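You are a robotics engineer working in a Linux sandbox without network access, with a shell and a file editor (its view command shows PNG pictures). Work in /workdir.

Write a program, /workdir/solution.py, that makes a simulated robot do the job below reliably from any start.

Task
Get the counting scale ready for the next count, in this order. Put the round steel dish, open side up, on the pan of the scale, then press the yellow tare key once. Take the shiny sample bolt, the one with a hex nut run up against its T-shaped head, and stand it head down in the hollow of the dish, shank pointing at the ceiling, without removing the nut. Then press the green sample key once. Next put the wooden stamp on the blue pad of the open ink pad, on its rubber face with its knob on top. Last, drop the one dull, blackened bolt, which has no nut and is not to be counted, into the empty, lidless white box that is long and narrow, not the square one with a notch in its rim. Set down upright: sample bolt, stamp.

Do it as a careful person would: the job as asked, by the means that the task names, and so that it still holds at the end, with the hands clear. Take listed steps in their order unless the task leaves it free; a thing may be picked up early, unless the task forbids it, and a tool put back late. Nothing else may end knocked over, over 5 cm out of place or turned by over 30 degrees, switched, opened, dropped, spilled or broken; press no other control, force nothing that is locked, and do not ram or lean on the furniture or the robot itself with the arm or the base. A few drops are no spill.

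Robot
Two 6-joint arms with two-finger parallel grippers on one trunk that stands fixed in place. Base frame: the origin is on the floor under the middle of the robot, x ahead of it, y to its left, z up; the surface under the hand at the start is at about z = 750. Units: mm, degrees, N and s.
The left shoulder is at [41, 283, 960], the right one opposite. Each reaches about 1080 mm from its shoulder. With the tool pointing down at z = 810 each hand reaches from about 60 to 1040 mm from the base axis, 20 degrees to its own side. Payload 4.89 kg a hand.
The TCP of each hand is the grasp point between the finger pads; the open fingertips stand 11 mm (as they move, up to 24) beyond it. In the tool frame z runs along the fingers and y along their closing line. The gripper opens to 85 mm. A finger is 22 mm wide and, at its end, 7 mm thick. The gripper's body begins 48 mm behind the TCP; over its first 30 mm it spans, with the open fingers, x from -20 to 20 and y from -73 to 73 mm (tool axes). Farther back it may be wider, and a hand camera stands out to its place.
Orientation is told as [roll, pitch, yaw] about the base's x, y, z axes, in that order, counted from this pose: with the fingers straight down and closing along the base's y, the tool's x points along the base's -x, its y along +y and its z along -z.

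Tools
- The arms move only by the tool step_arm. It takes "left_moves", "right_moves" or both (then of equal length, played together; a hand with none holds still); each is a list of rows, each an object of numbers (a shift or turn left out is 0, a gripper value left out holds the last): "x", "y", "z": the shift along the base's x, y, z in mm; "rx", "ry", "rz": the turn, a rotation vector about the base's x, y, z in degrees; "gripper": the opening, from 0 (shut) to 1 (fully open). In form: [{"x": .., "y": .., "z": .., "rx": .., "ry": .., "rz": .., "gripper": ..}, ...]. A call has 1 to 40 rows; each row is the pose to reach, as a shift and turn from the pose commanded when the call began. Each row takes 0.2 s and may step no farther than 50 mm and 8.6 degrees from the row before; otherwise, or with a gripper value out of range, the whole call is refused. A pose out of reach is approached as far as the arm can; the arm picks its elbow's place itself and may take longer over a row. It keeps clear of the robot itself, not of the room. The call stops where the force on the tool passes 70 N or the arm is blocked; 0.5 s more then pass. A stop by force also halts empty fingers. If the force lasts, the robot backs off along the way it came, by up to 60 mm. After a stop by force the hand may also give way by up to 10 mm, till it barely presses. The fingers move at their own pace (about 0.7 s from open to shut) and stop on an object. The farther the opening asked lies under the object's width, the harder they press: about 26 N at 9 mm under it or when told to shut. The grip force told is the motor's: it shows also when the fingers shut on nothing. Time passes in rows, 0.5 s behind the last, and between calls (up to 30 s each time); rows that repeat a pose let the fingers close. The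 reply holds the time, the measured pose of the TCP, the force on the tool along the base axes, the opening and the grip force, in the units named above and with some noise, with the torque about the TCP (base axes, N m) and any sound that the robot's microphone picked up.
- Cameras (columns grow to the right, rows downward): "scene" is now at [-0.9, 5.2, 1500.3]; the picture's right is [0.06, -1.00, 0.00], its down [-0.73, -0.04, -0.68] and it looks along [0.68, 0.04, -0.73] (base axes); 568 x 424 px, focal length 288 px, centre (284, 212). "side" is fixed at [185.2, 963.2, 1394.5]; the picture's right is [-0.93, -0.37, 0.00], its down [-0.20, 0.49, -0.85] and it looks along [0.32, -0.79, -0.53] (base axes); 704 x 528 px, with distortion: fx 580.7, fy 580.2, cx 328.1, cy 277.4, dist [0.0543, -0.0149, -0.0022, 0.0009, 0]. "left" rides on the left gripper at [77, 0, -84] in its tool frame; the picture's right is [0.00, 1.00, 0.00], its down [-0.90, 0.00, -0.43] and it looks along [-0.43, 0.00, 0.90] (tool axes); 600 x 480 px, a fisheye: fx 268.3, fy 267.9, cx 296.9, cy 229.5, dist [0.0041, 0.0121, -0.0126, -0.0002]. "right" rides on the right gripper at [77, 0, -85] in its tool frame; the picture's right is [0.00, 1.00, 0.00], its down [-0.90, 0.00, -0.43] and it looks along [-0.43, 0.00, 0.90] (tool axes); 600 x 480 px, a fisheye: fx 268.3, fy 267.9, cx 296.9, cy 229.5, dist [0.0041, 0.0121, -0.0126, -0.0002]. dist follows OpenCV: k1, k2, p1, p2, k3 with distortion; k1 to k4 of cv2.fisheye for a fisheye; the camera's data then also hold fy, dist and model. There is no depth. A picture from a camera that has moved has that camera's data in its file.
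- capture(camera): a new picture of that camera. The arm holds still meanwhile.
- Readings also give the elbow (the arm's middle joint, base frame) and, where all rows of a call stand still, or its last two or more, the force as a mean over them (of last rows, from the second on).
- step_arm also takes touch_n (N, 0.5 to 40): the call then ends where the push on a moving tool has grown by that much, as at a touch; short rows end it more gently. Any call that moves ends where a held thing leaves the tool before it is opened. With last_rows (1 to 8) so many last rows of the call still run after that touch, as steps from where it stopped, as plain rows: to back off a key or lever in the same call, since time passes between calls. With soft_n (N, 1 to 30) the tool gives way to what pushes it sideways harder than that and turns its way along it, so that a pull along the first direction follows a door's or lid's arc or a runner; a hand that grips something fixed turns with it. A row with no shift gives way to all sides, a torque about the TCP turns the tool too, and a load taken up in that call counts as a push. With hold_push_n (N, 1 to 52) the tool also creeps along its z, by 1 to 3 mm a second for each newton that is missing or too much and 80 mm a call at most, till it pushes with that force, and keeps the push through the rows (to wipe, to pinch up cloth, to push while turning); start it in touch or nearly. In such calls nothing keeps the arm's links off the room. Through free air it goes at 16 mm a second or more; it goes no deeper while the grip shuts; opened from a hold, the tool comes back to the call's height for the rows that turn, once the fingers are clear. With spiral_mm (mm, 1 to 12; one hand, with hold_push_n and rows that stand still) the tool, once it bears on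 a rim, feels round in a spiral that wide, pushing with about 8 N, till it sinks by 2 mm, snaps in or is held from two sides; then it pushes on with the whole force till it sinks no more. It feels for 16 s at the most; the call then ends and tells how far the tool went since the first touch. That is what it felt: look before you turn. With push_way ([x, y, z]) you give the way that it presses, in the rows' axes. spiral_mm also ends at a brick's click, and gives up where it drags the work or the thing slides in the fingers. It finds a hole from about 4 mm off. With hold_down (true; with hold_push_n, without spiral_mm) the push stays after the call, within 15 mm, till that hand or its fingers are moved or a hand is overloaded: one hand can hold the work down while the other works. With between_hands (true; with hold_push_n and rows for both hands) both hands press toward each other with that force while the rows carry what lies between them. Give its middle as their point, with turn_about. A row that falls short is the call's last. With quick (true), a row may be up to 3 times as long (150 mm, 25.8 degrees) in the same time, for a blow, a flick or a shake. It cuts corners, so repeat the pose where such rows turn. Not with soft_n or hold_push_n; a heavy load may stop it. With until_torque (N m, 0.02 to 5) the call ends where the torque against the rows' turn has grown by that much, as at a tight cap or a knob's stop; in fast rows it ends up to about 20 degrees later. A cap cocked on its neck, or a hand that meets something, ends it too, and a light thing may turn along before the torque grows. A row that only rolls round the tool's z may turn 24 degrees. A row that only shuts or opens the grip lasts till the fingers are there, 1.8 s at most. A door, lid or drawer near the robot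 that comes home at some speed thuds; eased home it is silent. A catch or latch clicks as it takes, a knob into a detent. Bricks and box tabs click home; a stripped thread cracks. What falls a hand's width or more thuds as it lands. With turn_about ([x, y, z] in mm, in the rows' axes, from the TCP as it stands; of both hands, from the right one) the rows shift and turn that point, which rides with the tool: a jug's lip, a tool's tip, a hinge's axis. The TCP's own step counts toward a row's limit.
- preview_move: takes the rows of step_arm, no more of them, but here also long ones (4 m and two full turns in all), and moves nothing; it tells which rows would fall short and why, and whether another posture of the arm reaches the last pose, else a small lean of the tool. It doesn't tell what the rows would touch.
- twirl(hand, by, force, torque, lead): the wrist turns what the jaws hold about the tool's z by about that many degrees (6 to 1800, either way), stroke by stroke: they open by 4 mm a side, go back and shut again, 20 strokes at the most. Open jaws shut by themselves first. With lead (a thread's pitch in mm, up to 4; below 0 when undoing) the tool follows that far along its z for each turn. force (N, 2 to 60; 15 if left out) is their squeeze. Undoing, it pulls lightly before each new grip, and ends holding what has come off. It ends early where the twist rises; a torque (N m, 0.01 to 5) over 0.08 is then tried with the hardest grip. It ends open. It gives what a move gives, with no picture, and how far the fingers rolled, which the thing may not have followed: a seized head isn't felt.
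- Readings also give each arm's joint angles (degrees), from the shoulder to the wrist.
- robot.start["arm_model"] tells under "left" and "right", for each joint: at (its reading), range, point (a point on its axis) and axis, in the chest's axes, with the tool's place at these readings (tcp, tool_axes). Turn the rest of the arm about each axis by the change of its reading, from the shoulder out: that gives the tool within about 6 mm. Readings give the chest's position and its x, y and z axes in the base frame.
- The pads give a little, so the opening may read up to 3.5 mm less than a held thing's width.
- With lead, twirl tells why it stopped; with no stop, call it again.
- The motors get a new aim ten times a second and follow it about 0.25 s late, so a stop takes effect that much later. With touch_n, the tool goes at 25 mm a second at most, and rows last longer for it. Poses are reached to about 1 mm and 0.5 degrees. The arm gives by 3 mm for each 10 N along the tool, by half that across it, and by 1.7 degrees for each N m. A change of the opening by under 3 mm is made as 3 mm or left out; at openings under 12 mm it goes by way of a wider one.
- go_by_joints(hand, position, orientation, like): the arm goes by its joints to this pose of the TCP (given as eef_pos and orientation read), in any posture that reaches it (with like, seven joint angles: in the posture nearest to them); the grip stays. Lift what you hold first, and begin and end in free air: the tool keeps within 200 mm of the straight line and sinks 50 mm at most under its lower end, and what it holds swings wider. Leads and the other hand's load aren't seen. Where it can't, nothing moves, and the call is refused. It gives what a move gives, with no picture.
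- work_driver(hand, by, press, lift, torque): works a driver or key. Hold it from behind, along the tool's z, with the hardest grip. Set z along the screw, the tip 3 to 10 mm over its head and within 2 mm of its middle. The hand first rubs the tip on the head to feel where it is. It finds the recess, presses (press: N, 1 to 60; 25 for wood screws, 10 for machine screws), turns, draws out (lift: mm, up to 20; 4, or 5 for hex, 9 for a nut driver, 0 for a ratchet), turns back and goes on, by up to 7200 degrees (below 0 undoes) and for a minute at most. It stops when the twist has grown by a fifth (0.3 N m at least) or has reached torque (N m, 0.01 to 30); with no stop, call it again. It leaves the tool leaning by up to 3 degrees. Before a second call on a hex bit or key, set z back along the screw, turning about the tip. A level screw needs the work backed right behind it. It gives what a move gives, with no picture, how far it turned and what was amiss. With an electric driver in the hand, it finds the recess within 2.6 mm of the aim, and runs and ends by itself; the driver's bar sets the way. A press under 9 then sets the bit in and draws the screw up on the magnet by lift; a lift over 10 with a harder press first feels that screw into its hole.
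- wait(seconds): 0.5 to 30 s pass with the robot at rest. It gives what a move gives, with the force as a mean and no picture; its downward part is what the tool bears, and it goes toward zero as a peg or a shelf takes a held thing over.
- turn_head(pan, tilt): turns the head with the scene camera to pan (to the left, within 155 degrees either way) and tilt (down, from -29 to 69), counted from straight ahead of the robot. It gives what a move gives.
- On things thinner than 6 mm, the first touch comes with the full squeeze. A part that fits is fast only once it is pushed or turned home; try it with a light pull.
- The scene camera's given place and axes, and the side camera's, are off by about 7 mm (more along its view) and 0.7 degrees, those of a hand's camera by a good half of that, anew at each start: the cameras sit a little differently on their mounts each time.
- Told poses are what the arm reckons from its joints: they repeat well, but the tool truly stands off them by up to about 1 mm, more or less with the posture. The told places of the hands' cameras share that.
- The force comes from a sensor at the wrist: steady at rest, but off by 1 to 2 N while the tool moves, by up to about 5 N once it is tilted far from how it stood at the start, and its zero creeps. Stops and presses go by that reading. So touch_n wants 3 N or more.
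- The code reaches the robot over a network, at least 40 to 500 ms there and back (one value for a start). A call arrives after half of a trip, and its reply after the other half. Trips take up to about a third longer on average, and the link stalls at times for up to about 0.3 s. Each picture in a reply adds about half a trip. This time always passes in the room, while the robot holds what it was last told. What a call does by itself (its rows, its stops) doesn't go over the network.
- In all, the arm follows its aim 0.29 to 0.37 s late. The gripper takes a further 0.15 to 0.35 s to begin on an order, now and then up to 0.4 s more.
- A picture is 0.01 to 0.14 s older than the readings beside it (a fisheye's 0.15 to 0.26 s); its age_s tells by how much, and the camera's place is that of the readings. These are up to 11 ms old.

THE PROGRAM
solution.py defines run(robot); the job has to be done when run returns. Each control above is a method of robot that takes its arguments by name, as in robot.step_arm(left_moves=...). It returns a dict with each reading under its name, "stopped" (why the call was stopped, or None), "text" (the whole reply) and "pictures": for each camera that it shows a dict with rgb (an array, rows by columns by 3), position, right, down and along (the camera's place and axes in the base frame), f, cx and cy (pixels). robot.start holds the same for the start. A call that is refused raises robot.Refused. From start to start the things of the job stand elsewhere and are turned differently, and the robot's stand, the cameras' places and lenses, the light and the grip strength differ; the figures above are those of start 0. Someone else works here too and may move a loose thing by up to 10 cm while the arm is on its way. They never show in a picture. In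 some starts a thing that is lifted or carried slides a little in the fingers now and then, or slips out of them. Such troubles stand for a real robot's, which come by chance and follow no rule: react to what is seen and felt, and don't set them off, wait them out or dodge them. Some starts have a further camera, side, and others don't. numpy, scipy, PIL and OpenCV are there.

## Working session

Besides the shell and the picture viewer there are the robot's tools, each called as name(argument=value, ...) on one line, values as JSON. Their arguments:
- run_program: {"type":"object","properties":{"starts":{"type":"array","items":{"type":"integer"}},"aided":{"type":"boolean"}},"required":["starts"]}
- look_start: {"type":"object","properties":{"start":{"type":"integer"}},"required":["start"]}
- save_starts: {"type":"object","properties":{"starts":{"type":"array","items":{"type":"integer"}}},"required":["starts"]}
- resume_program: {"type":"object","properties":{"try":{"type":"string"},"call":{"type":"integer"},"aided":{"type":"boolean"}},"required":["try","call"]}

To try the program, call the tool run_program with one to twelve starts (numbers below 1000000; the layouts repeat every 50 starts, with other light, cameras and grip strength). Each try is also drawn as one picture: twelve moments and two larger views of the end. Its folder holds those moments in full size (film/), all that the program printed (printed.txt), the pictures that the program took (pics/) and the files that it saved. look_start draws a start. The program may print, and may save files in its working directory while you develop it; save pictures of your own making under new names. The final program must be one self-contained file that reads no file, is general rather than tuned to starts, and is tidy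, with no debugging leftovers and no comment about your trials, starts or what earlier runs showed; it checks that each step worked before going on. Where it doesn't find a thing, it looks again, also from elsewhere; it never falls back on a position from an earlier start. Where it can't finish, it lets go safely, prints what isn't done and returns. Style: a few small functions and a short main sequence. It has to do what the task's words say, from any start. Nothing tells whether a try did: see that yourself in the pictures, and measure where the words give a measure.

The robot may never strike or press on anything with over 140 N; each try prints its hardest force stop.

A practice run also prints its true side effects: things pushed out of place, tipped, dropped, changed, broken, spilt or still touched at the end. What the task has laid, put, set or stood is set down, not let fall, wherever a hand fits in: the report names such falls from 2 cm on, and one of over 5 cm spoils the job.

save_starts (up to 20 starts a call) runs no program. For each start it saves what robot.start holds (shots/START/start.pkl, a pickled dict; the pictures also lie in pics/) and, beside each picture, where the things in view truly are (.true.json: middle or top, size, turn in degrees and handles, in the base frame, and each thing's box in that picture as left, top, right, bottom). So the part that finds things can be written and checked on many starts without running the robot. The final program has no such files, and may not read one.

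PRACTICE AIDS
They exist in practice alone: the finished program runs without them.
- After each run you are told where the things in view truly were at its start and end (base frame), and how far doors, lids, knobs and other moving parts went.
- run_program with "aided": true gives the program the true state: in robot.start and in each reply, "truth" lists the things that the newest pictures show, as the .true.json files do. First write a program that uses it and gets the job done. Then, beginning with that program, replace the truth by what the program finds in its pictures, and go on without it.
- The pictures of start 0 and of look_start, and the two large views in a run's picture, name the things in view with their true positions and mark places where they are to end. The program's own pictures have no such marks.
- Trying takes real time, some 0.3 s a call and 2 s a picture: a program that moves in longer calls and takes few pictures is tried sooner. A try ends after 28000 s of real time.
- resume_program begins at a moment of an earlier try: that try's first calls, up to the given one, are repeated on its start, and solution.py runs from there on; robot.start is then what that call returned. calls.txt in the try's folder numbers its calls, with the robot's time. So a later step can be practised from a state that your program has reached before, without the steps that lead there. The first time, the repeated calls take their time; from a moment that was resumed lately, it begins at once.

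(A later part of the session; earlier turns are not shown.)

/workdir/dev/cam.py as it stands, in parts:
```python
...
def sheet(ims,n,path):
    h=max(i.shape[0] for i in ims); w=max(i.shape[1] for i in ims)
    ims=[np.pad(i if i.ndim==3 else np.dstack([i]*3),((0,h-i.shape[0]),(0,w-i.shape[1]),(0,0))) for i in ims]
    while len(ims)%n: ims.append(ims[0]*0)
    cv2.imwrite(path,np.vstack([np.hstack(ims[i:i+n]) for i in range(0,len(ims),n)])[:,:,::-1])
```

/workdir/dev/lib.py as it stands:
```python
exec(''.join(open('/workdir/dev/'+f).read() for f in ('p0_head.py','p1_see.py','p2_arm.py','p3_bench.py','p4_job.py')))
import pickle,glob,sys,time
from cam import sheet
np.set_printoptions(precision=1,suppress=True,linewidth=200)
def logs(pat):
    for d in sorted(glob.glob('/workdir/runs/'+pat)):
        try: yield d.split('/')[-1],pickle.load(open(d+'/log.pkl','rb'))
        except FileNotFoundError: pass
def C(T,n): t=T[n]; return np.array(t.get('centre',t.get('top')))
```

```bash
    def faces(self, thing):
        """The level faces that the thing may rest on, as (outline, height), the highest first."""
        faces = [(self.pan.points(rectangle(*PAN_SIZE)), PAN_TOP), (WORK_AREA, BENCH)]
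        if thing is SAMPLE and DISH in self.seen:
            faces.insert(0, (self.seen[DISH].points(circle(60)), self.seen[DISH].place[2] + DISH_FLOOR))
        if thing is STAMP and PAD in self.seen:
            faces.insert(0, (self.seen[PAD].points(rectangle(*PAD_SIZE)), BENCH + PAD_HEIGHT))
        return faces

    def spot(self, view, thing, middle, half):
        """The places within `half` of `middle` where the view shows something like the thing, the best first."""
        found, covered = [], list(self.cartons)
        for outline, z in self.faces(thing):
            low = np.maximum(outline.min(axis=0), np.subtract(middle[:2], half))
            high = np.minimum(outline.max(axis=0), np.add(middle[:2], half))
            if (high > low).all():
                found += [f for f in locate(view, thing.shape, at_height((low + high) / 2, z), (high - low) / 2, 3)
                          if f.score > 0.55 * thing.clear and within(outline, f.place)
                          and not any(within(other, f.place) for other in covered)]
            covered.append(outline)
        return sorted(found, key=lambda f: -f.score)

    def is_it(self, view, thing, found):
        """Whether a close view confirms the thing; a fainter sight will do near its last place."""
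        near = thing in self.seen and apart(found.place, self.seen[thing].place) < 120
        if found.score < thing.clear * (0.65 if near else 1):
            return False
        if thing is SAMPLE:
            return found.place[2] > BENCH or has_nut(view, found)
        return thing is not REJECT or (is_dull(view, found) and not has_nut(view, found))

    def free_place(self):
        """The roomiest place on the bench beside the scale."""
        places = [self.scale.point(p, BENCH) for p in product((170, 110, 50), range(290, 600, 50))]
        room = np.min([outside(outline, places) for outline, _ in self.obstacles(SAMPLE)], axis=0)
        return places[np.minimum(room, 110).argmax()]
E
cat > p4_job.py <<'E'


# ---------------------------------------------------------------- looking, taking, setting down

class Worker:
    """The robot at the bench."""

    def __init__(self, robot):
        self.robot = robot
        self.left, self.right = Hand(robot, "left"), Hand(robot, "right")
        self.bench = Bench()
        self.held = None
        self.done = set()
        self.key_force = 10.0

    def roomiest(self, poses, but=None, enough=20.0):
        """The first pose in reach with enough room round the hand, or else the one with the most."""
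        obstacles = self.bench.obstacles(but)
        ranked = sorted(poses, key=lambda pose: -min(pose.clearance(obstacles), enough))
        for pose in ranked:
            if pose.clearance(obstacles) > -5 and self.left.reaches(pose):
                return pose
        raise Trouble("the hand has no room or no reach there")

    def look_around(self, pan):
        """A picture from the head, with both hands out of the way."""
        self.right.park()
        self.left.park()
        self.robot.turn_head(pan=pan, tilt=42)
        self.robot.wait(seconds=0.5)
        return View(self.robot.capture(camera="scene")["pictures"]["scene"])

    def look_down(self, point, z):
        """A picture from the left hand, with the camera above a point or, far out, leaning toward it."""
        if point[0] > FAR:
            poses = [Pose(at_height(point, z) - 30 * lean / np.linalg.norm(lean), bearing(lean), lean)
                     for lean in outward_leans(point)]
        else:
            poses = [Pose(at_height(point, z) + CAMERA_OFFSET * heading(spin), spin) for spin in (0, 45, -45, 90, 120)]
        self.left.travel(self.roomiest(poses))
        return self.left.look()

    def lookouts(self, thing):
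        """Views to search for the thing, each with the middle and the half size of the area to search."""
        if thing in self.bench.seen:
            place = self.bench.seen[thing].place
            yield self.look_down(place, BENCH + 280), place, 140
        if thing is not BOX:
            for x, y in product((110, 200), (280, 600, 80)):
                place = self.bench.scale.point((x, y))
                yield self.look_down(place, BENCH + 300), place, (190, 240)
        if thing.shape is not BOLT:
            for pan in (20, -10):
                yield self.look_around(pan), WORK_AREA.mean(axis=0), np.ptp(WORK_AREA, axis=0) / 2

    def find(self, thing):
        """Looks for the thing from one place after another, and confirms it from close by."""
        for i, (view, middle, half) in enumerate(self.lookouts(thing)):
            for rough in self.bench.spot(view, thing, middle, half)[:3]:
                with suppress(Trouble):
                    aside = 30 * heading(120 * i) * (i > 1)
                    close = self.look_down(rough.place + aside, rough.place[2] + thing.shape.height + 150)
                    for found in self.bench.spot(close, thing, rough.place, 45):
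                        if self.bench.is_it(close, thing, found):
                            self.bench.seen[thing] = found
                            return found
        raise Trouble(f"the {thing.name} is not to be seen")

    def close_in(self, thing, aim, back, height=TRAVEL):
        """Hovers `back` short of the pose `aim(place of the thing)` until the thing is seen to stay put."""
        for _ in range(4):
            before = self.bench.seen[thing]
            self.left.travel(aim(before).by((0, 0, back)), height)
            now = self.bench.spot(self.left.look(), thing, before.place, 20)
            turned = thing.shape.period and now and abs(wrap(now[0].yaw - before.yaw, thing.shape.period))
            if now and apart(now[0].place, before.place) < 6 and turned < 8:
                self.bench.seen[thing] = now[0]
                return aim(now[0])
            self.find(thing)
        raise Trouble(f"the {thing.name} is not where it was seen")

    def take(self, thing, aim, back, width):
        """Grasps the thing and checks its width between the fingers."""
        hand = self.left
        hand.grip((width + 22) / 85)
        grasp = self.close_in(thing, aim, back)
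        hand.go(grasp.by((0, 0, min(back, 45))))
        if hand.feel(grasp, step=2.5):
            if hand.pose.gap(grasp)[0] > 5:
                raise Trouble(f"the fingers met something at the {thing.name}")
            hand.go(hand.pose.shifted(2 * UP))
        hand.grip(0)
        self.held = Hold(thing, self.bench.seen[thing], hand.pose, width)
        self.check_hold()
        return self.held

    def check_hold(self):
        width = self.held.width
        if not 0.55 * width < self.left.width < 1.3 * width + 1.5:
            raise Trouble(f"the {self.held.thing.name} is not properly between the fingers")

    def carry(self, *poses, step=25.0):
        for pose in poses:
            self.left.go(pose, step)
            self.check_hold()

    def set_down(self, pose, found):
        """Lowers the held thing till it rests, which should be at about this pose, and lets go."""
        self.carry(pose.shifted(22 * UP), step=12)
        touched = self.left.feel(pose.shifted(-14 * UP), force=3.5, step=1.0)
        self.check_hold()
        if not touched or self.left.pose.place[2] > pose.place[2] + 10:
            raise Trouble(f"the {self.held.thing.name} did not come to rest where it should")
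        self.release(found)

    def release(self, found):
        """Opens the fingers and backs off; the thing is now expected at `found`."""
        self.left.grip((self.held.width + 22) / 85)
        self.bench.seen[self.held.thing] = found
        self.held = None
        self.left.go(self.left.pose.by((0, 0, 60)), step=12)

    def recover(self):
        """After a mishap: puts back what is still held, and takes both hands up."""
        hand, held = self.left, self.held
        hand.rest()
        if held and hand.width > 2.5:
            with suppress(Trouble):
                if apart(hand.pose.place, held.grasp.place) > 10:
                    hand.travel(held.grasp.shifted(20 * UP), hand.pose.place[2] + 20, step=25)
            hand.feel(hand.pose.at(min(held.grasp.place[2], BENCH + 25)), step=1.5)
        if held:
            self.release(held.carried_to(hand.pose))
        for hand in (self.left, self.right):
            hand.rest()
            hand.go(hand.pose.at(max(hand.pose.place[2], TRAVEL)))
        self.right.park()


@dataclass
class Hold:
    """A thing in the left hand: where it lay, the grasp, and its width between the fingers."""
    thing: Thing
    lay: Found
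    grasp: Pose
    width: float

    def offset(self, point):
        """A point of the thing as it lay, in the tool's frame."""
        return (point - self.grasp.place) @ self.grasp.axes

    def carried_to(self, pose):
        """Where on the bench the thing is with the hand at this pose."""
        place = pose.place + pose.axes @ self.offset(self.lay.place)
        return Found(at_height(place, self.lay.place[2]), self.lay.yaw + pose.spin - self.grasp.spin)

    def pose_for(self, goal):
        """The hand's pose that has the thing at `goal`, turned only about the vertical."""
        change = goal.yaw - self.lay.yaw
        pose = Pose(goal.place, wrap(self.grasp.spin + change), turn(UP, change) @ self.grasp.lean)
        return pose.by(self.offset(self.lay.place))


def outward_leans(point):
    return [lean * heading(bearing(point - SHOULDER)) for lean in (25, 32, 40)]


def spins(yaw, period=180, limit=115):
    """The wrist's spins that line up with a yaw, the smallest first."""
    return sorted((s for s in wrap(yaw + np.arange(0, 360, period)) if abs(s) <= limit), key=abs)


# ---------------------------------------------------------------- the steps

def get_bearings(worker):
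    """Finds the scale and the larger things with the head, and calibrates the hands' cameras on the keys."""
    bench = worker.bench
    for pan in (5, -25, 30):
        view = worker.look_around(pan)
        keys = find_keys(view, (500, 0), (300, 700))
        if keys is not None:
            break
    else:
        raise Trouble("the scale is not to be seen")
    bench.scale, bench.cartons = scale_from(keys), find_cartons(view)
    for thing in (DISH, PAD, STAMP, BOX):
        middle, half = ((950, 200), (250, 500)) if thing is BOX else ((500, 250), (230, 450))
        for found in bench.spot(view, thing, middle, half)[:1]:
            bench.seen[thing] = found
    worker.right.grip(0)
    for hand in (worker.right, worker.left):
        bench.scale = hand.calibrate(bench.scale)
        worker.right.park()
    worker.find(STAMP)
    worker.done.add("bearings")


def dish_is_on_pan(worker):
    dish = worker.find(DISH)
    return dish.place[2] == PAN_TOP and apart(dish.place, worker.bench.pan.place) < 14


def put_dish_on_pan(worker):
    """Pinches the wall of the dish, and sets it down with the hand on the side of the displays."""
    pan, hand = worker.bench.pan, worker.left

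    def pinch(dish, side):
        rim = dish.place + (DISH_RADIUS - 2) * heading(side) + (DISH_HEIGHT + 1) * UP
        return Pose(rim, side - 90, -DISH_FLARE * heading(side))

    sides = pan.yaw + 90 + np.array(sorted(range(-105, 76, 15), key=abs))
    held = worker.take(DISH, lambda dish: worker.roomiest([pinch(dish, s) for s in sides], DISH), 35, 4.8)
    goal, lifted = pinch(pan, pan.yaw + 90), PAN_TOP + DISH_HEIGHT + 26
    for pose in (held.grasp.at(lifted), goal.at(lifted)):
        worker.carry(pose, step=20)
        middle = hand.pose.place + hand.pose.axes @ held.offset(held.lay.place)
        dish = locate(hand.look(), DISH.shape, middle, 20)[0]
        if dish.score < 0.4 * DISH.clear:
            raise Trouble("the dish hangs askew")
    worker.set_down(goal.shifted(at_height(pan.place - dish.place, 0)), pan)


def press(worker, colour):
    """Presses a key with the right hand; it counts if it clicks or the displays change."""
    bench, hand = worker.bench, worker.right
    worker.left.travel(Pose(bench.scale.point((130, 420), BENCH + 250)))
    for back in (130, 40, 40):
        before = bench.scale
        hand.travel(Pose(before.point(KEYS[colour], KEY_TOP + FINGERTIPS + back), before.yaw))
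        view = hand.look()
        keys = find_keys(view, before.place, 200)
        if keys is not None:
            bench.scale = scale_from(keys)
            if back < 100 and apart(bench.scale.place, before.place) < 4:
                break
    else:
        raise Trouble(f"the {colour} key is not to be seen")
    hover = hand.pose
    tips_on_key = Pose(bench.scale.point(KEYS[colour], KEY_TOP + FINGERTIPS), bench.scale.yaw)
    hand.go(tips_on_key.shifted(6 * UP))
    hand.feel(tips_on_key.shifted(-(8 + 0.4 * worker.key_force) * UP), worker.key_force, step=1.0)
    if "click" in hand.readings["text"]:
        worker.done.add(colour)
    hand.go(hover)
    displays = [[bench.scale.point((x, y)) for y in range(25, 135)] for x in range(-12, 12)]
    old, new = (v.sample(displays)[0].mean(axis=2) for v in (view, hand.look()))
    if np.mean(np.abs(old / old.mean() - new / new.mean()) > 0.35) > 0.02:
        worker.done.add(colour)
    if colour not in worker.done:
        worker.key_force = min(40.0, 1.7 * worker.key_force)
    hand.park()


def sample_stands(worker):
    """Whether two slanting views, from different sides, show the bolt upright where it was put."""
    if "stood" in worker.done:
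        foot = worker.bench.seen[SAMPLE].place
        scores = []
        for side in (90, 150, 40):
            way = -heading(worker.bench.scale.yaw + side)
            worker.left.travel(Pose(foot - 60 * way + 125 * UP, bearing(way), 35 * way))
            view = worker.left.look().tipped(foot + BOLT_LENGTH / 2 * UP)
            scores.append(match(view, replace(BOLT, height=0), np.zeros(3), 8, 0.7, np.arange(-4, 5, 2))[0].score)
        if np.median(scores) > 0.2:
            return True
        worker.done.remove("stood")
    return False


def slanting_grasp(bolt):
    """A grasp on the shank from behind, steep enough to turn the bolt upright afterward."""
    pose = Pose(bolt.point((-10, 0)), wrap(bolt.yaw - 180), 33 * heading(bolt.yaw)).by((0, 0, 17))
    lowest_corner = pose.axes @ (-11, 0, FINGERTIPS + 0.7)
    return pose.at(bolt.place[2] + 1.3 - lowest_corner[2])


def take_bolt_from_above(worker, thing):
    def aim(bolt):
        place = bolt.point((-2, 0)) + (FINGERTIPS + 1.8) * UP
        return worker.roomiest([Pose(place, spin) for spin in spins(bolt.yaw)], thing, enough=8)

    return worker.take(thing, aim, 85, SHANK)


def lay_sample_out(worker):
    """Moves the sample bolt to a free place, head away from the scale, where the slanting grasp fits."""
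    worker.find(REJECT)
    goal = Found(worker.bench.free_place(), worker.bench.scale.yaw + 90)
    held = take_bolt_from_above(worker, SAMPLE)
    pose = held.pose_for(goal)
    lifted = PAN_TOP + DISH_HEIGHT + 45
    worker.carry(held.grasp.at(lifted), pose.at(lifted))
    worker.set_down(pose, goal)


def stand_sample_in_dish(worker):
    bench = worker.bench

    def aim(bolt):
        grasp = slanting_grasp(bolt)
        if bolt.place[2] > BENCH or abs(grasp.spin) > 125 or grasp.clearance(bench.obstacles(SAMPLE)) < 5:
            raise Cramped
        return grasp

    worker.find(SAMPLE)
    try:
        held = worker.take(SAMPLE, aim, 70, SHANK)
    except Cramped:
        return lay_sample_out(worker)
    head = held.offset(held.lay.point((BOLT_LENGTH / 2, 0)) + 9.5 * UP)
    way = heading(bench.scale.yaw - 90)

    def upright(dish):
        return Pose(dish.place + DISH_FLOOR * UP, bearing(way), (90 + BOLT_SLOPE - 33) * way).by(head)

    lifted = PAN_TOP + DISH_HEIGHT + 70
    worker.carry(held.grasp.at(lifted), step=15)
    worker.carry(upright(bench.seen[DISH]).at(lifted))
    worker.set_down(upright(bench.seen[DISH]), Found(bench.seen[DISH].place + DISH_FLOOR * UP))
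    worker.done.add("stood")


def stamp_is_on_pad(worker):
    pad, stamp = worker.find(PAD), worker.find(STAMP)
    corners = stamp.points(STAMP.footprint)
    return stamp.place[2] > BENCH and outside(pad.points(rectangle(*PAD_SIZE)), corners).max() < 0


def put_stamp_on_pad(worker):
    def grasp(stamp):
        return worker.roomiest([Pose(stamp.place + KNOB * UP, spin) for spin in spins(stamp.yaw)], STAMP)

    def over(pad):
        spin = min(spins(pad.yaw), key=lambda s: abs(s - held.grasp.spin))
        return Pose(pad.place + (PAD_HEIGHT + KNOB) * UP, spin)

    held = worker.take(STAMP, grasp, 45, 29)
    lifted = BENCH + PAD_HEIGHT + KNOB + 22
    worker.carry(held.grasp.at(lifted), step=10)
    pose = worker.close_in(PAD, over, 22, lifted)
    worker.set_down(pose, Found(pose.place - KNOB * UP, pose.spin))


def reject_is_in_box(worker):
    if "dropped" in worker.done:
        box = worker.bench.seen[BOX]
        for shift in (0, 35, -35):
            view = worker.look_down(box.point((shift, 0)), BENCH + 200)
            for bolt in locate(view, BOLT, box.place + 3 * UP, BOX_SIZE[0] / 2, 3):
                if bolt.score > 0.3 and within(box.points(rectangle(*BOX_SIZE)), bolt.place):
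                    return True
        worker.done.remove("dropped")
    return False


def drop_reject_in_box(worker):
    """Lets the bolt go at the level of the rim, where only the fingers can reach into the box."""
    def over(box):
        place = box.place + (BOX_HEIGHT + 20) * UP
        poses = (Pose(place - 10 * lean / np.linalg.norm(lean), bearing(lean), lean) for lean in outward_leans(place))
        return next((pose for pose in poses if worker.left.reaches(pose)), Pose(place))

    worker.find(BOX)
    worker.find(REJECT)
    held = take_bolt_from_above(worker, REJECT)
    worker.carry(held.grasp.at(TRAVEL - 20), step=15)
    pose = worker.close_in(BOX, over, 90, TRAVEL - 20)
    worker.check_hold()
    if worker.left.feel(pose, step=5):
        raise Trouble("the hand met something at the box")
    worker.release(worker.bench.seen[BOX])
    worker.done.add("dropped")


STEPS = [
    ("finding the scale", lambda worker: "bearings" in worker.done, get_bearings),
    ("putting the dish on the pan", dish_is_on_pan, put_dish_on_pan),
    ("pressing the tare key", lambda worker: "yellow" in worker.done, lambda worker: press(worker, "yellow")),
    ("standing the sample bolt in the dish", sample_stands, stand_sample_in_dish),
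    ("pressing the sample key", lambda worker: "green" in worker.done, lambda worker: press(worker, "green")),
    ("putting the stamp on the ink pad", stamp_is_on_pad, put_stamp_on_pad),
    ("dropping the blackened bolt into the box", reject_is_in_box, drop_reject_in_box),
]


def achieve(worker, is_done, act):
    """Acts until a look shows that the step is done, recovering after each mishap."""
    for tries_left in range(7, -1, -1):
        try:
            if is_done(worker):
                return True
            if tries_left:
                act(worker)
        except (Trouble, worker.robot.Refused) as trouble:
            print("Trouble:", trouble)
            with suppress(Trouble, worker.robot.Refused):
                worker.recover()
    return False


def run(robot):
    worker = Worker(robot)
    for i, (_, is_done, act) in enumerate(STEPS):
        if not achieve(worker, is_done, act):
            print("Not done:", "; ".join(name for name, _, _ in STEPS[i:]))
            break
    else:
        print("All steps are done.")
    for hand in (worker.left, worker.right):
        with suppress(Trouble, robot.Refused):
            hand.park()
E
python - <<'E'
s=open('p0_head.py').read()
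s=s.replace("from dataclasses import astuple, dataclass, field\n","from contextlib import suppress\nfrom copy import copy\nfrom dataclasses import astuple, dataclass, field, replace\nfrom functools import cached_property\n")
a=s.index("PAD_TOP = BENCH"); b=s.index("DOWN = np.diag")
s=s[:a]+'''TRAVEL = BENCH + 200

# Sizes of the things.
DISH_RADIUS, DISH_HEIGHT, DISH_FLOOR, DISH_FLARE = 75.0, 42.0, 14.0, 20.0
BOLT_LENGTH, BOLT_SLOPE, SHANK = 57.0, 5.0, 10.0
STAMP_SIZE, KNOB = (62.0, 30.0), 68.0
PAD_SIZE, PAD_HEIGHT = (96.0, 58.0), 14.0
BOX_SIZE, BOX_HEIGHT = (208.0, 142.0), 100.0

# The scale in its own frame: from the tare key, x toward the pan and y toward the displays.
KEYS = {"yellow": (0.0, 0.0), "green": (0.0, -26.3), "red": (0.0, -79.0)}
PAN_MIDDLE, PAN_SIZE, SCALE_SIZE = (114.0, 24.0), (165.0, 242.0), (230.0, 250.0)

# The robot: where its left arm can work, from where on it has to lean the tool, and its fingers' length.
WORK_AREA = np.array([(230.0, -450.0), (1200.0, -450.0), (1200.0, 750.0), (230.0, 750.0)])
SHOULDER = np.array([41.0, 283.0, 960.0])
FAR = 800.0
FINGERTIPS = 23.3

'''+s[b:]
s=s.replace('''    """A step that went wrong."""
''','''    """A step that went wrong."""


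class Cramped(Exception):
    """The sample bolt lies where the slanting grasp does not fit."""
''')
s=s.replace('''def along(outline, spacing):''','''def within(outline, point):
    return outside(outline, [point])[0] < 0


def along(outline, spacing):''')
s=s.replace('"""Where a thing is: its middle on the plane it was sought in, and its turn."""','"""Where a thing is: the middle of its foot, its turn, and how well it matched."""')
s=s.replace('''    """The rotation matrix about a unit axis."""''','''    """The rotation matrix for the rotation vector `axis` times `degrees`."""''')
open('p0_head.py','w').write(s)
s=open('p2_arm.py').read()
s=s.replace("        self.taken_from = None\n","")
a=s.index("    def travel("); b=s.index("    def calibrate")
s=s[:a]+'''    def reaches(self, goal):
        return "fall short" not in self.robot.preview_move(**self.rows(goal, 40))["text"]

    def travel(self, goal, height=TRAVEL, step=40.0):
        """Goes to a pose; a long way is made no lower than `height`, and a long reach straight ahead."""
        if apart(self.pose.place, goal.place) > 20 or self.pose.gap(goal)[1] > 15:
            if self.pose.place[2] < height - 5:
                self.go(self.pose.at(height), step)
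            above = goal.at(max(goal.place[2], height))
            near, far = sorted((self.pose, above), key=lambda pose: pose.place[0])
            if far.place[0] > FAR > near.place[0]:
                self.go(Pose(np.array([near.place[0], far.place[1], near.place[2]]), far.spin, far.lean), step)
            if goal.place[2] < height:
                self.go(above, step)
        self.go(goal, step)

    def park(self):
        """Draws the hand back toward the robot, then up and out to its own side."""
        aside = np.array([420.0, 560.0 if self.side == "left" else -560.0, BENCH + 400])
        if apart(self.pose.place, aside) > 20:
            back = np.array([min(self.pose.place[0], aside[0]), self.pose.place[1], aside[2]])
            self.go(Pose(back))
            self.go(Pose(aside))

    def grip(self, opening):
        self.readings = self.robot.step_arm(**{self.side + "_moves": [{"gripper": opening}]})

    def rest(self):
        self.readings = self.robot.wait(seconds=0.5)

    def look(self):
        self.rest()
        return View(self.robot.capture(camera=self.side)["pictures"][self.side], self.mount)

'''+s[b:]
open('p2_arm.py','w').write(s)
E
cat > harness.py <<'E'


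# ======================= development harness
import pickle as _pk, time as _t, sys as _sys
_run = run
FAULT = {}
def run(robot):
    notes=[]; log=[]; T={}; W=[None]; clock=[0]; rel=[None]
    NAMES={'dish':'steel parts dish','sample bolt':'sample bolt','blackened bolt':'blackened t-bolt','stamp':'rubber stamp','ink pad':'ink pad top','long white box':'oblong lidless box'}
    def note(*a): notes.append('%5.0f '%clock[0]+' '.join(str(x) for x in a))
    def C(t): return np.array(t.get('centre',t.get('top')))
    np.set_printoptions(precision=1,suppress=True)
    def upd(r):
        clock[0]=r.get('clock',clock[0]); w=W[0]
        held=NAMES[w.held.thing.name] if w and w.held else None
        for t in r.get('truth',[]):
            n=t['name']+(' top' if 'top' in t else '')
            if n in T and n!=held and (n in NAMES.values() or n=='counting scale') and (np.linalg.norm(C(t)-C(T[n]))>2.5 or abs(t.get('tilt',0)-T[n].get('tilt',0))>4):
                note('TRUE-MOVED',n,C(T[n]),T[n]['yaw'],'->',C(t),t['yaw'],'tilt',t.get('tilt'),'hand',r.get('left_eef_pos'))
            T[n]=t
            if n==held and 'left_eef_pos' in r:
                A=Rotation.from_euler('xyz',r['left_orientation'],degrees=True).as_matrix()@DOWN; q=(C(t)-r['left_eef_pos'])@A
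                if rel[0] is not None and np.linalg.norm(q-rel[0])>2: note('TRUE-SLID',n,q-rel[0],'at',C(t),'tilt',t['tilt'],'w',r['left_width'])
                if rel[0] is None or np.linalg.norm(q-rel[0])>2: rel[0]=q
        if not held: rel[0]=None
    class P:
        start=robot.start; Refused=robot.Refused
        def __getattr__(s,n):
            def f(**k):
                r=getattr(robot,n)(**k); upd(r)
                if n=='capture':
                    fr=_sys._getframe(1); names=[]
                    while fr: names.append(fr.f_code.co_name); fr=fr.f_back
                    c=k['camera']; m=np.zeros(6) if c=='scene' else getattr(W[0],c).mount
                    if 'calibrate' not in names: log.append(('/'.join(x for x in names[:6] if x not in('look','<genexpr>','run','achieve','<lambda>','<module>')),r['pictures'][c],m.copy(),dict(T)))
                elif n=='step_arm':
                    heard=[l for l in r['text'].split('\n') if 'heard' in l]
                    if heard or (r['stopped'] and 'as much as' not in r['stopped']): note('STOP',r['stopped'] and r['stopped'][:110],heard,r['left_eef_pos'],r['left_width'])
                elif n=='preview_move' and 'short' in r['text']: note('PREVIEW',r['text'][:200])
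                return r
            return f
    def wrapm(cls,name,after):
        old=getattr(cls,name)
        def new(s,*a,**k):
            out=old(s,*a,**k); after(s,out,*a); return out
        setattr(cls,name,new)
    def err(thing,f):
        t=T.get(NAMES[thing.name])
        if not t: return '%s %s %.0f s%.2f'%(thing.name,f.place,f.yaw,f.score)
        off={'blackened bolt':180,'long white box':90}.get(thing.name,0)
        return '%s err %s a%.0f z%.0f s%.2f'%(thing.name,(f.place-C(t))[:2],wrap(f.yaw-t['yaw']-off,thing.shape.period or 1e-9),f.place[2],f.score)
    wrapm(Worker,'__init__',lambda s,o,*a:W.__setitem__(0,s))
    wrapm(Worker,'find',lambda s,o,t:note('find',err(t,o),'pic',len(log)-1))
    wrapm(Worker,'close_in',lambda s,o,t,*a:note('hover',err(t,s.bench.seen[t]),'spin %.0f room %.0f'%(o.spin,o.clearance(s.bench.obstacles(t)))))
    wrapm(Worker,'take',lambda s,o,t,*a:note('took',t.name,s.left.width))
    wrapm(Hand,'feel',lambda s,o,g,*a:note('feel',s.side,o,s.pose.place-g.place))
    wrapm(Hand,'calibrate',lambda s,o,*a:note('cal',s.side,s.mount))
    g=globals(); oldl=g['locate']; oldm=g['match']
    def loc(*a):
        o=oldl(*a); n=_sys._getframe(1).f_code.co_name
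        if n in('put_dish_on_pan','reject_is_in_box'): note(n,[((f.place-a[2])[:2].round().tolist(),round(f.score,2)) for f in o])
        return o
    def mat(*a):
        o=oldm(*a); n=_sys._getframe(1).f_code.co_name
        if n=='sample_stands': note(n,o[0].place,o[0].yaw,'%.2f'%o[0].score,'true tilt',T.get('sample bolt',{}).get('tilt'),'pic',len(log)-1)
        return o
    g['locate']=loc; g['match']=mat
    g['print']=lambda *a:(note('PRINT',*a),_sys.stdout.write(' '.join(map(str,a))[:150]+'\n'))
    exec(INJECT,{**g,**locals()})
    t0=_t.process_time(); upd(robot.start)
    try: _run(P())
    finally:
        note('cpu %.0f'%(_t.process_time()-t0))
        open('notes.txt','w').write('\n'.join(notes)+'\n'); _pk.dump(log,open('log.pkl','wb'))
E
cat > build.sh <<'E'
#!/bin/bash
# build.sh [dev [inject.py]]
cd /workdir/dev
cat p0_head.py p1_see.py p2_arm.py p3_bench.py p4_job.py > clean.py
cp clean.py ../solution.py
if [ "$1" = dev ]; then cat harness.py >> ../solution.py; python - "$2" >> ../solution.py <<'P'
import sys
print('INJECT=%r'%(open(sys.argv[1]).read() if sys.argv[1] else ''))
P
fi
python -m pyflakes clean.py 2>/dev/null; python -c "import runpy;runpy.run_path('/workdir/solution.py')"; wc -l clean.py
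E
chmod +x build.sh; ./build.sh dev; sed -i "1s/.*/exec(''.join(open('\/workdir\/dev\/'+f).read() for f in ('p0_head.py','p1_see.py','p2_arm.py','p3_bench.py','p4_job.py')))/" lib.py
```

```text
962 clean.py
```

run_program(starts=[14], aided=true)

```text
start 14: the program ran to its end; ended at 418 s after 281 calls; force stops 0; side effects: none; picture: runs/011_start14/film.png
truly, at the start (base frame, mm): steel parts dish middle [440.0, -46.0, 771.0], turned 179.0 degrees; scale pan top [485.0, -300.0, 812.0], turned -90.0 degrees; tare key middle [371.0, -324.0, 789.0], slid to -0.0 (shut 0.0, open 2.0); sample bolt middle [570.0, -48.0, 757.0], turned 90.0 degrees; dish top [440.0, -46.0, 764.0], turned 179.0 degrees; sample key middle [371.0, -350.0, 789.0], slid to -0.0 (shut 0.0, open 2.0); rubber stamp middle [407.0, 117.0, 789.0], turned -117.0 degrees; ink pad top [371.0, 288.0, 764.0], turned -72.0 degrees; blackened t-bolt middle [622.0, 318.0, 755.0], turned -89.0 degrees; oblong lidless box middle [1037.0, 176.0, 800.0], turned -139.0 degrees; shipping carton near flap middle [792.0, -240.0, 1113.0], turned to -0.0 degrees (shut 0.0, open 150.0); scale pan middle [485.0, -300.0, 808.0], turned -90.0 degrees; shipping carton right flap middle [908.0, -374.0, 1119.0], turned to -0.0 degrees (shut 0.0, open 150.0); counting scale middle [455.0, -300.0, 777.0], turned -90.0 degrees; clear key middle [371.0, -377.0, 789.0], slid to -0.0 (shut 0.0, open 2.0); shipping carton left flap middle [965.0, -199.0, 1119.0], turned to -0.0 degrees (shut 0.0, open 150.0)
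truly, at the end (base frame, mm): steel parts dish middle [487.0, -296.0, 833.0], turned -166.0 degrees; scale pan top [485.0, -300.0, 812.0], turned -90.0 degrees; tare key middle [371.0, -324.0, 789.0], slid to -0.0 (shut 0.0, open 2.0); sample bolt middle [489.0, -296.0, 854.0], turned -91.0 degrees; dish top [487.0, -296.0, 826.0], turned -166.0 degrees; sample key middle [371.0, -350.0, 789.0], slid to -0.0 (shut 0.0, open 2.0); rubber stamp middle [372.0, 288.0, 803.0], turned -74.0 degrees; ink pad top [371.0, 288.0, 764.0], turned -72.0 degrees; blackened t-bolt middle [1044.0, 174.0, 758.0], turned -6.0 degrees; oblong lidless box middle [1037.0, 176.0, 800.0], turned -139.0 degrees; bore gauge middle [400.0, -500.0, 778.0], turned -90.0 degrees; reject bin middle [460.0, -690.0, 812.0], turned -90.0 degrees; power key middle [371.0, -403.0, 789.0], slid to -0.0 (shut 0.0, open 2.0); part-filled box left dust flap middle [476.0, -839.0, 865.0], turned to 120.0 degrees (shut 0.0, open 120.0); clear key middle [371.0, -377.0, 789.0], slid to -0.0 (shut 0.0, open 2.0); hex nut middle [489.0, -296.0, 837.0], turned -91.0 degrees
truly, parts that move: tare key slides from 0 (shut) to 2 (open) mm: -0 at the start, -0 to 1.3 on the way, -0 at the end; sample key slides from 0 (shut) to 2 (open) mm: -0 at the start, -0 to 1.3 on the way, -0 at the end; shipping carton near flap turns from 0 (shut) to 150 (open) degrees: -0 at the start, -0 to -0 on the way, -0 at the end; shipping carton right flap turns from 0 (shut) to 150 (open) degrees: -0 at the start, -0 to -0 on the way, -0 at the end; clear key slides from 0 (shut) to 2 (open) mm: -0 at the start, -0 to -0 on the way, -0 at the end; shipping carton left flap turns from 0 (shut) to 150 (open) degrees: -0 at the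 start, -0 to -0 on the way, -0 at the end; power key slides from 0 (shut) to 2 (open) mm: -0 at the start, -0 to -0 on the way, -0 at the end; part-filled box left dust flap turns from 0 (shut) to 120 (open) degrees: 120 at the start, 120 to 120 on the way, 120 at the end
All steps are done.
```

```bash
cd /workdir; cat runs/011_start14/notes.txt
```

```text
   38 cal right [ 1.9  1.7  1.5  0.  -0.2 -0.2]
   68 cal left [ 1.3 -1.1  3.3  0.   0.4  0. ]
   78 find stamp err [ 0.8 -0.8] a0 z750 s0.85 pic 2
   86 find dish err [-0.6 -0.6] a0 z750 s0.71 pic 4
   94 hover dish err [-1.3 -2.8] a0 z750 s0.36 spin -15 room 33
   99 feel left False [-0.1  0.6  1.1]
  101 took dish 5.2
  104 put_dish_on_pan [([-1.0, -2.0], 0.29)]
  109 put_dish_on_pan [([-1.0, -3.0], 0.27)]
  116 feel left True [-0.3  0.1 13.4]
  119 PREVIEW left hand would fall short: row 5 (row 5: joint 3 at its end (1 is at the shoulder); short by 9.0 mm and 1.0 degrees; no clear posture reaches the last pose from here; it does with the tool turned by 
  130 find dish err [ 1.9 -0.2] a-0 z812 s0.69 pic 9
  146 STOP stopped in row 13 (right hand): the force on the tool changed by as much as was asked; the commanded pose now  ['heard: click'] [502.2, 94.6, 1000.7] 26.9
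  146 feel right True [-0.2 -0.3 10.7]
  166 find sample bolt err [ 0.3 -0.5] a3 z750 s0.56 pic 14
  177 hover sample bolt err [-0.2  0. ] a-1 z750 s0.46 spin -91 room 16
  184 feel left False [-0.4  0.4 -0.3]
  185 took sample bolt 10.1
  199 feel left True [ 0.  -0.1 13.5]
  207 sample_stands [-5.6  0.7  0. ] -2.0 0.36 true tilt 0 pic 16
  212 sample_stands [-7.   1.4  0. ] 2.0 0.28 true tilt 0 pic 17
  219 sample_stands [6.3 0.  0. ] 0.0 0.29 true tilt 0 pic 18
  238 STOP stopped in row 14 (right hand): the force on the tool changed by as much as was asked; the commanded pose now  ['heard: click'] [504.0, 94.8, 1000.2] 32.5
  238 feel right True [ 0.2  0.3 10.8]
  252 find ink pad err [-0.  -1.1] a0 z750 s0.97 pic 23
  261 find stamp err [ 0.8 -0.8] a0 z750 s0.86 pic 25
  270 hover stamp err [-0.2 -0.8] a1 z750 s0.79 spin 64 room 75
  276 feel left False [-0.8  0.3 -0.5]
  278 took stamp 28.3
  283 hover ink pad err [-0.  -1.1] a0 z750 s0.54 spin 108 room 91
  291 feel left True [ 0.2  0.1 13.9]
  305 find ink pad err [-0.  -1.1] a0 z750 s0.77 pic 29
  312 find stamp err [ 0.5 -0.6] a1 z764 s0.80 pic 31
  325 find long white box err [ 0.5 -4.7] a0 z750 s0.77 pic 33
  365 find blackened bolt err [0.1 1.2] a-2 z750 s0.68 pic 39
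  374 hover blackened bolt err [0.1 2.7] a0 z750 s0.71 spin -89 room 68
  386 feel left False [-0.2 -0.1 -0.1]
  387 took blackened bolt 10.1
  399 hover long white box err [-1.9 -1.1] a0 z750 s0.59 spin -6 room 137
  404 feel left False [-0.2  0.3 -0.2]
  406 TRUE-SLID blackened t-bolt [29.8 -0.5 90.1] at [1044.  174.  758.] tilt 0 w 32.5
  410 reject_is_in_box [([11.0, -2.0], 0.83), ([-62.0, 70.0], 0.45), ([-25.0, 103.0], 0.42)]
  410 PRINT All steps are done.
  418 cpu 26
```

View /workdir/runs/011_start14/film.png

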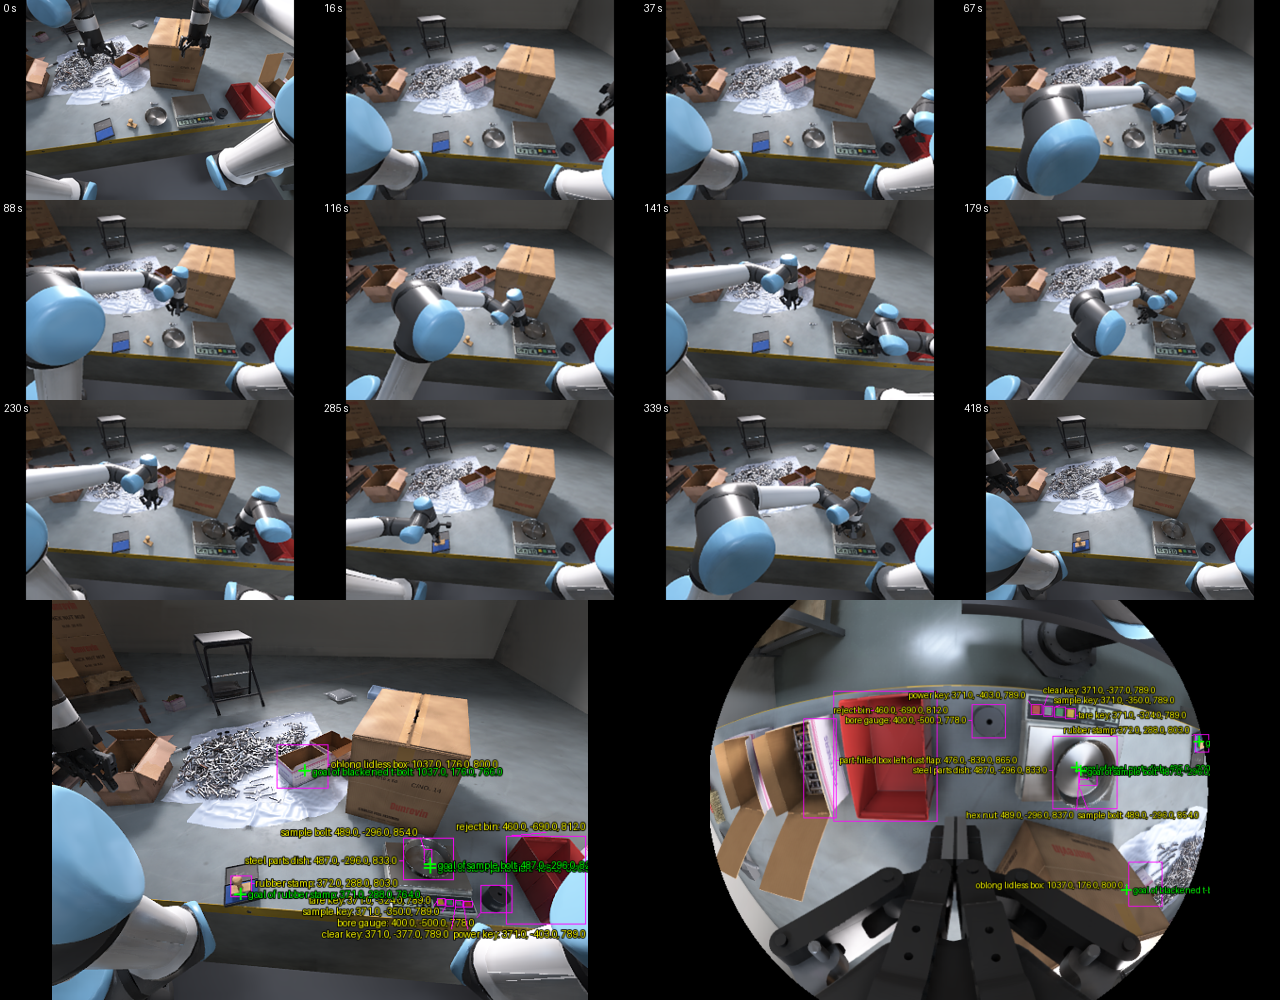

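```bash
cd /workdir/dev; cat > lp.py <<'E'
# lp.py RUN ncols width idx...
from lib import *
run,log=next(logs(sys.argv[1]+'*')); w=int(sys.argv[3]); ims=[]
for i in map(int,sys.argv[4:]):
    im=cv2.resize(log[i][1]['rgb'],(w,w*4//5),interpolation=cv2.INTER_AREA if w<600 else cv2.INTER_CUBIC); cv2.putText(im,'%d %s'%(i,log[i][0][:40]),(3,14),0,.45,(255,255,0),1); ims.append(im)
sheet(ims,int(sys.argv[2]),'m0.png')
E
python lp.py 011 3 600 5 6 7 16 17 18 35 37 42
```

```text
(no output)
```

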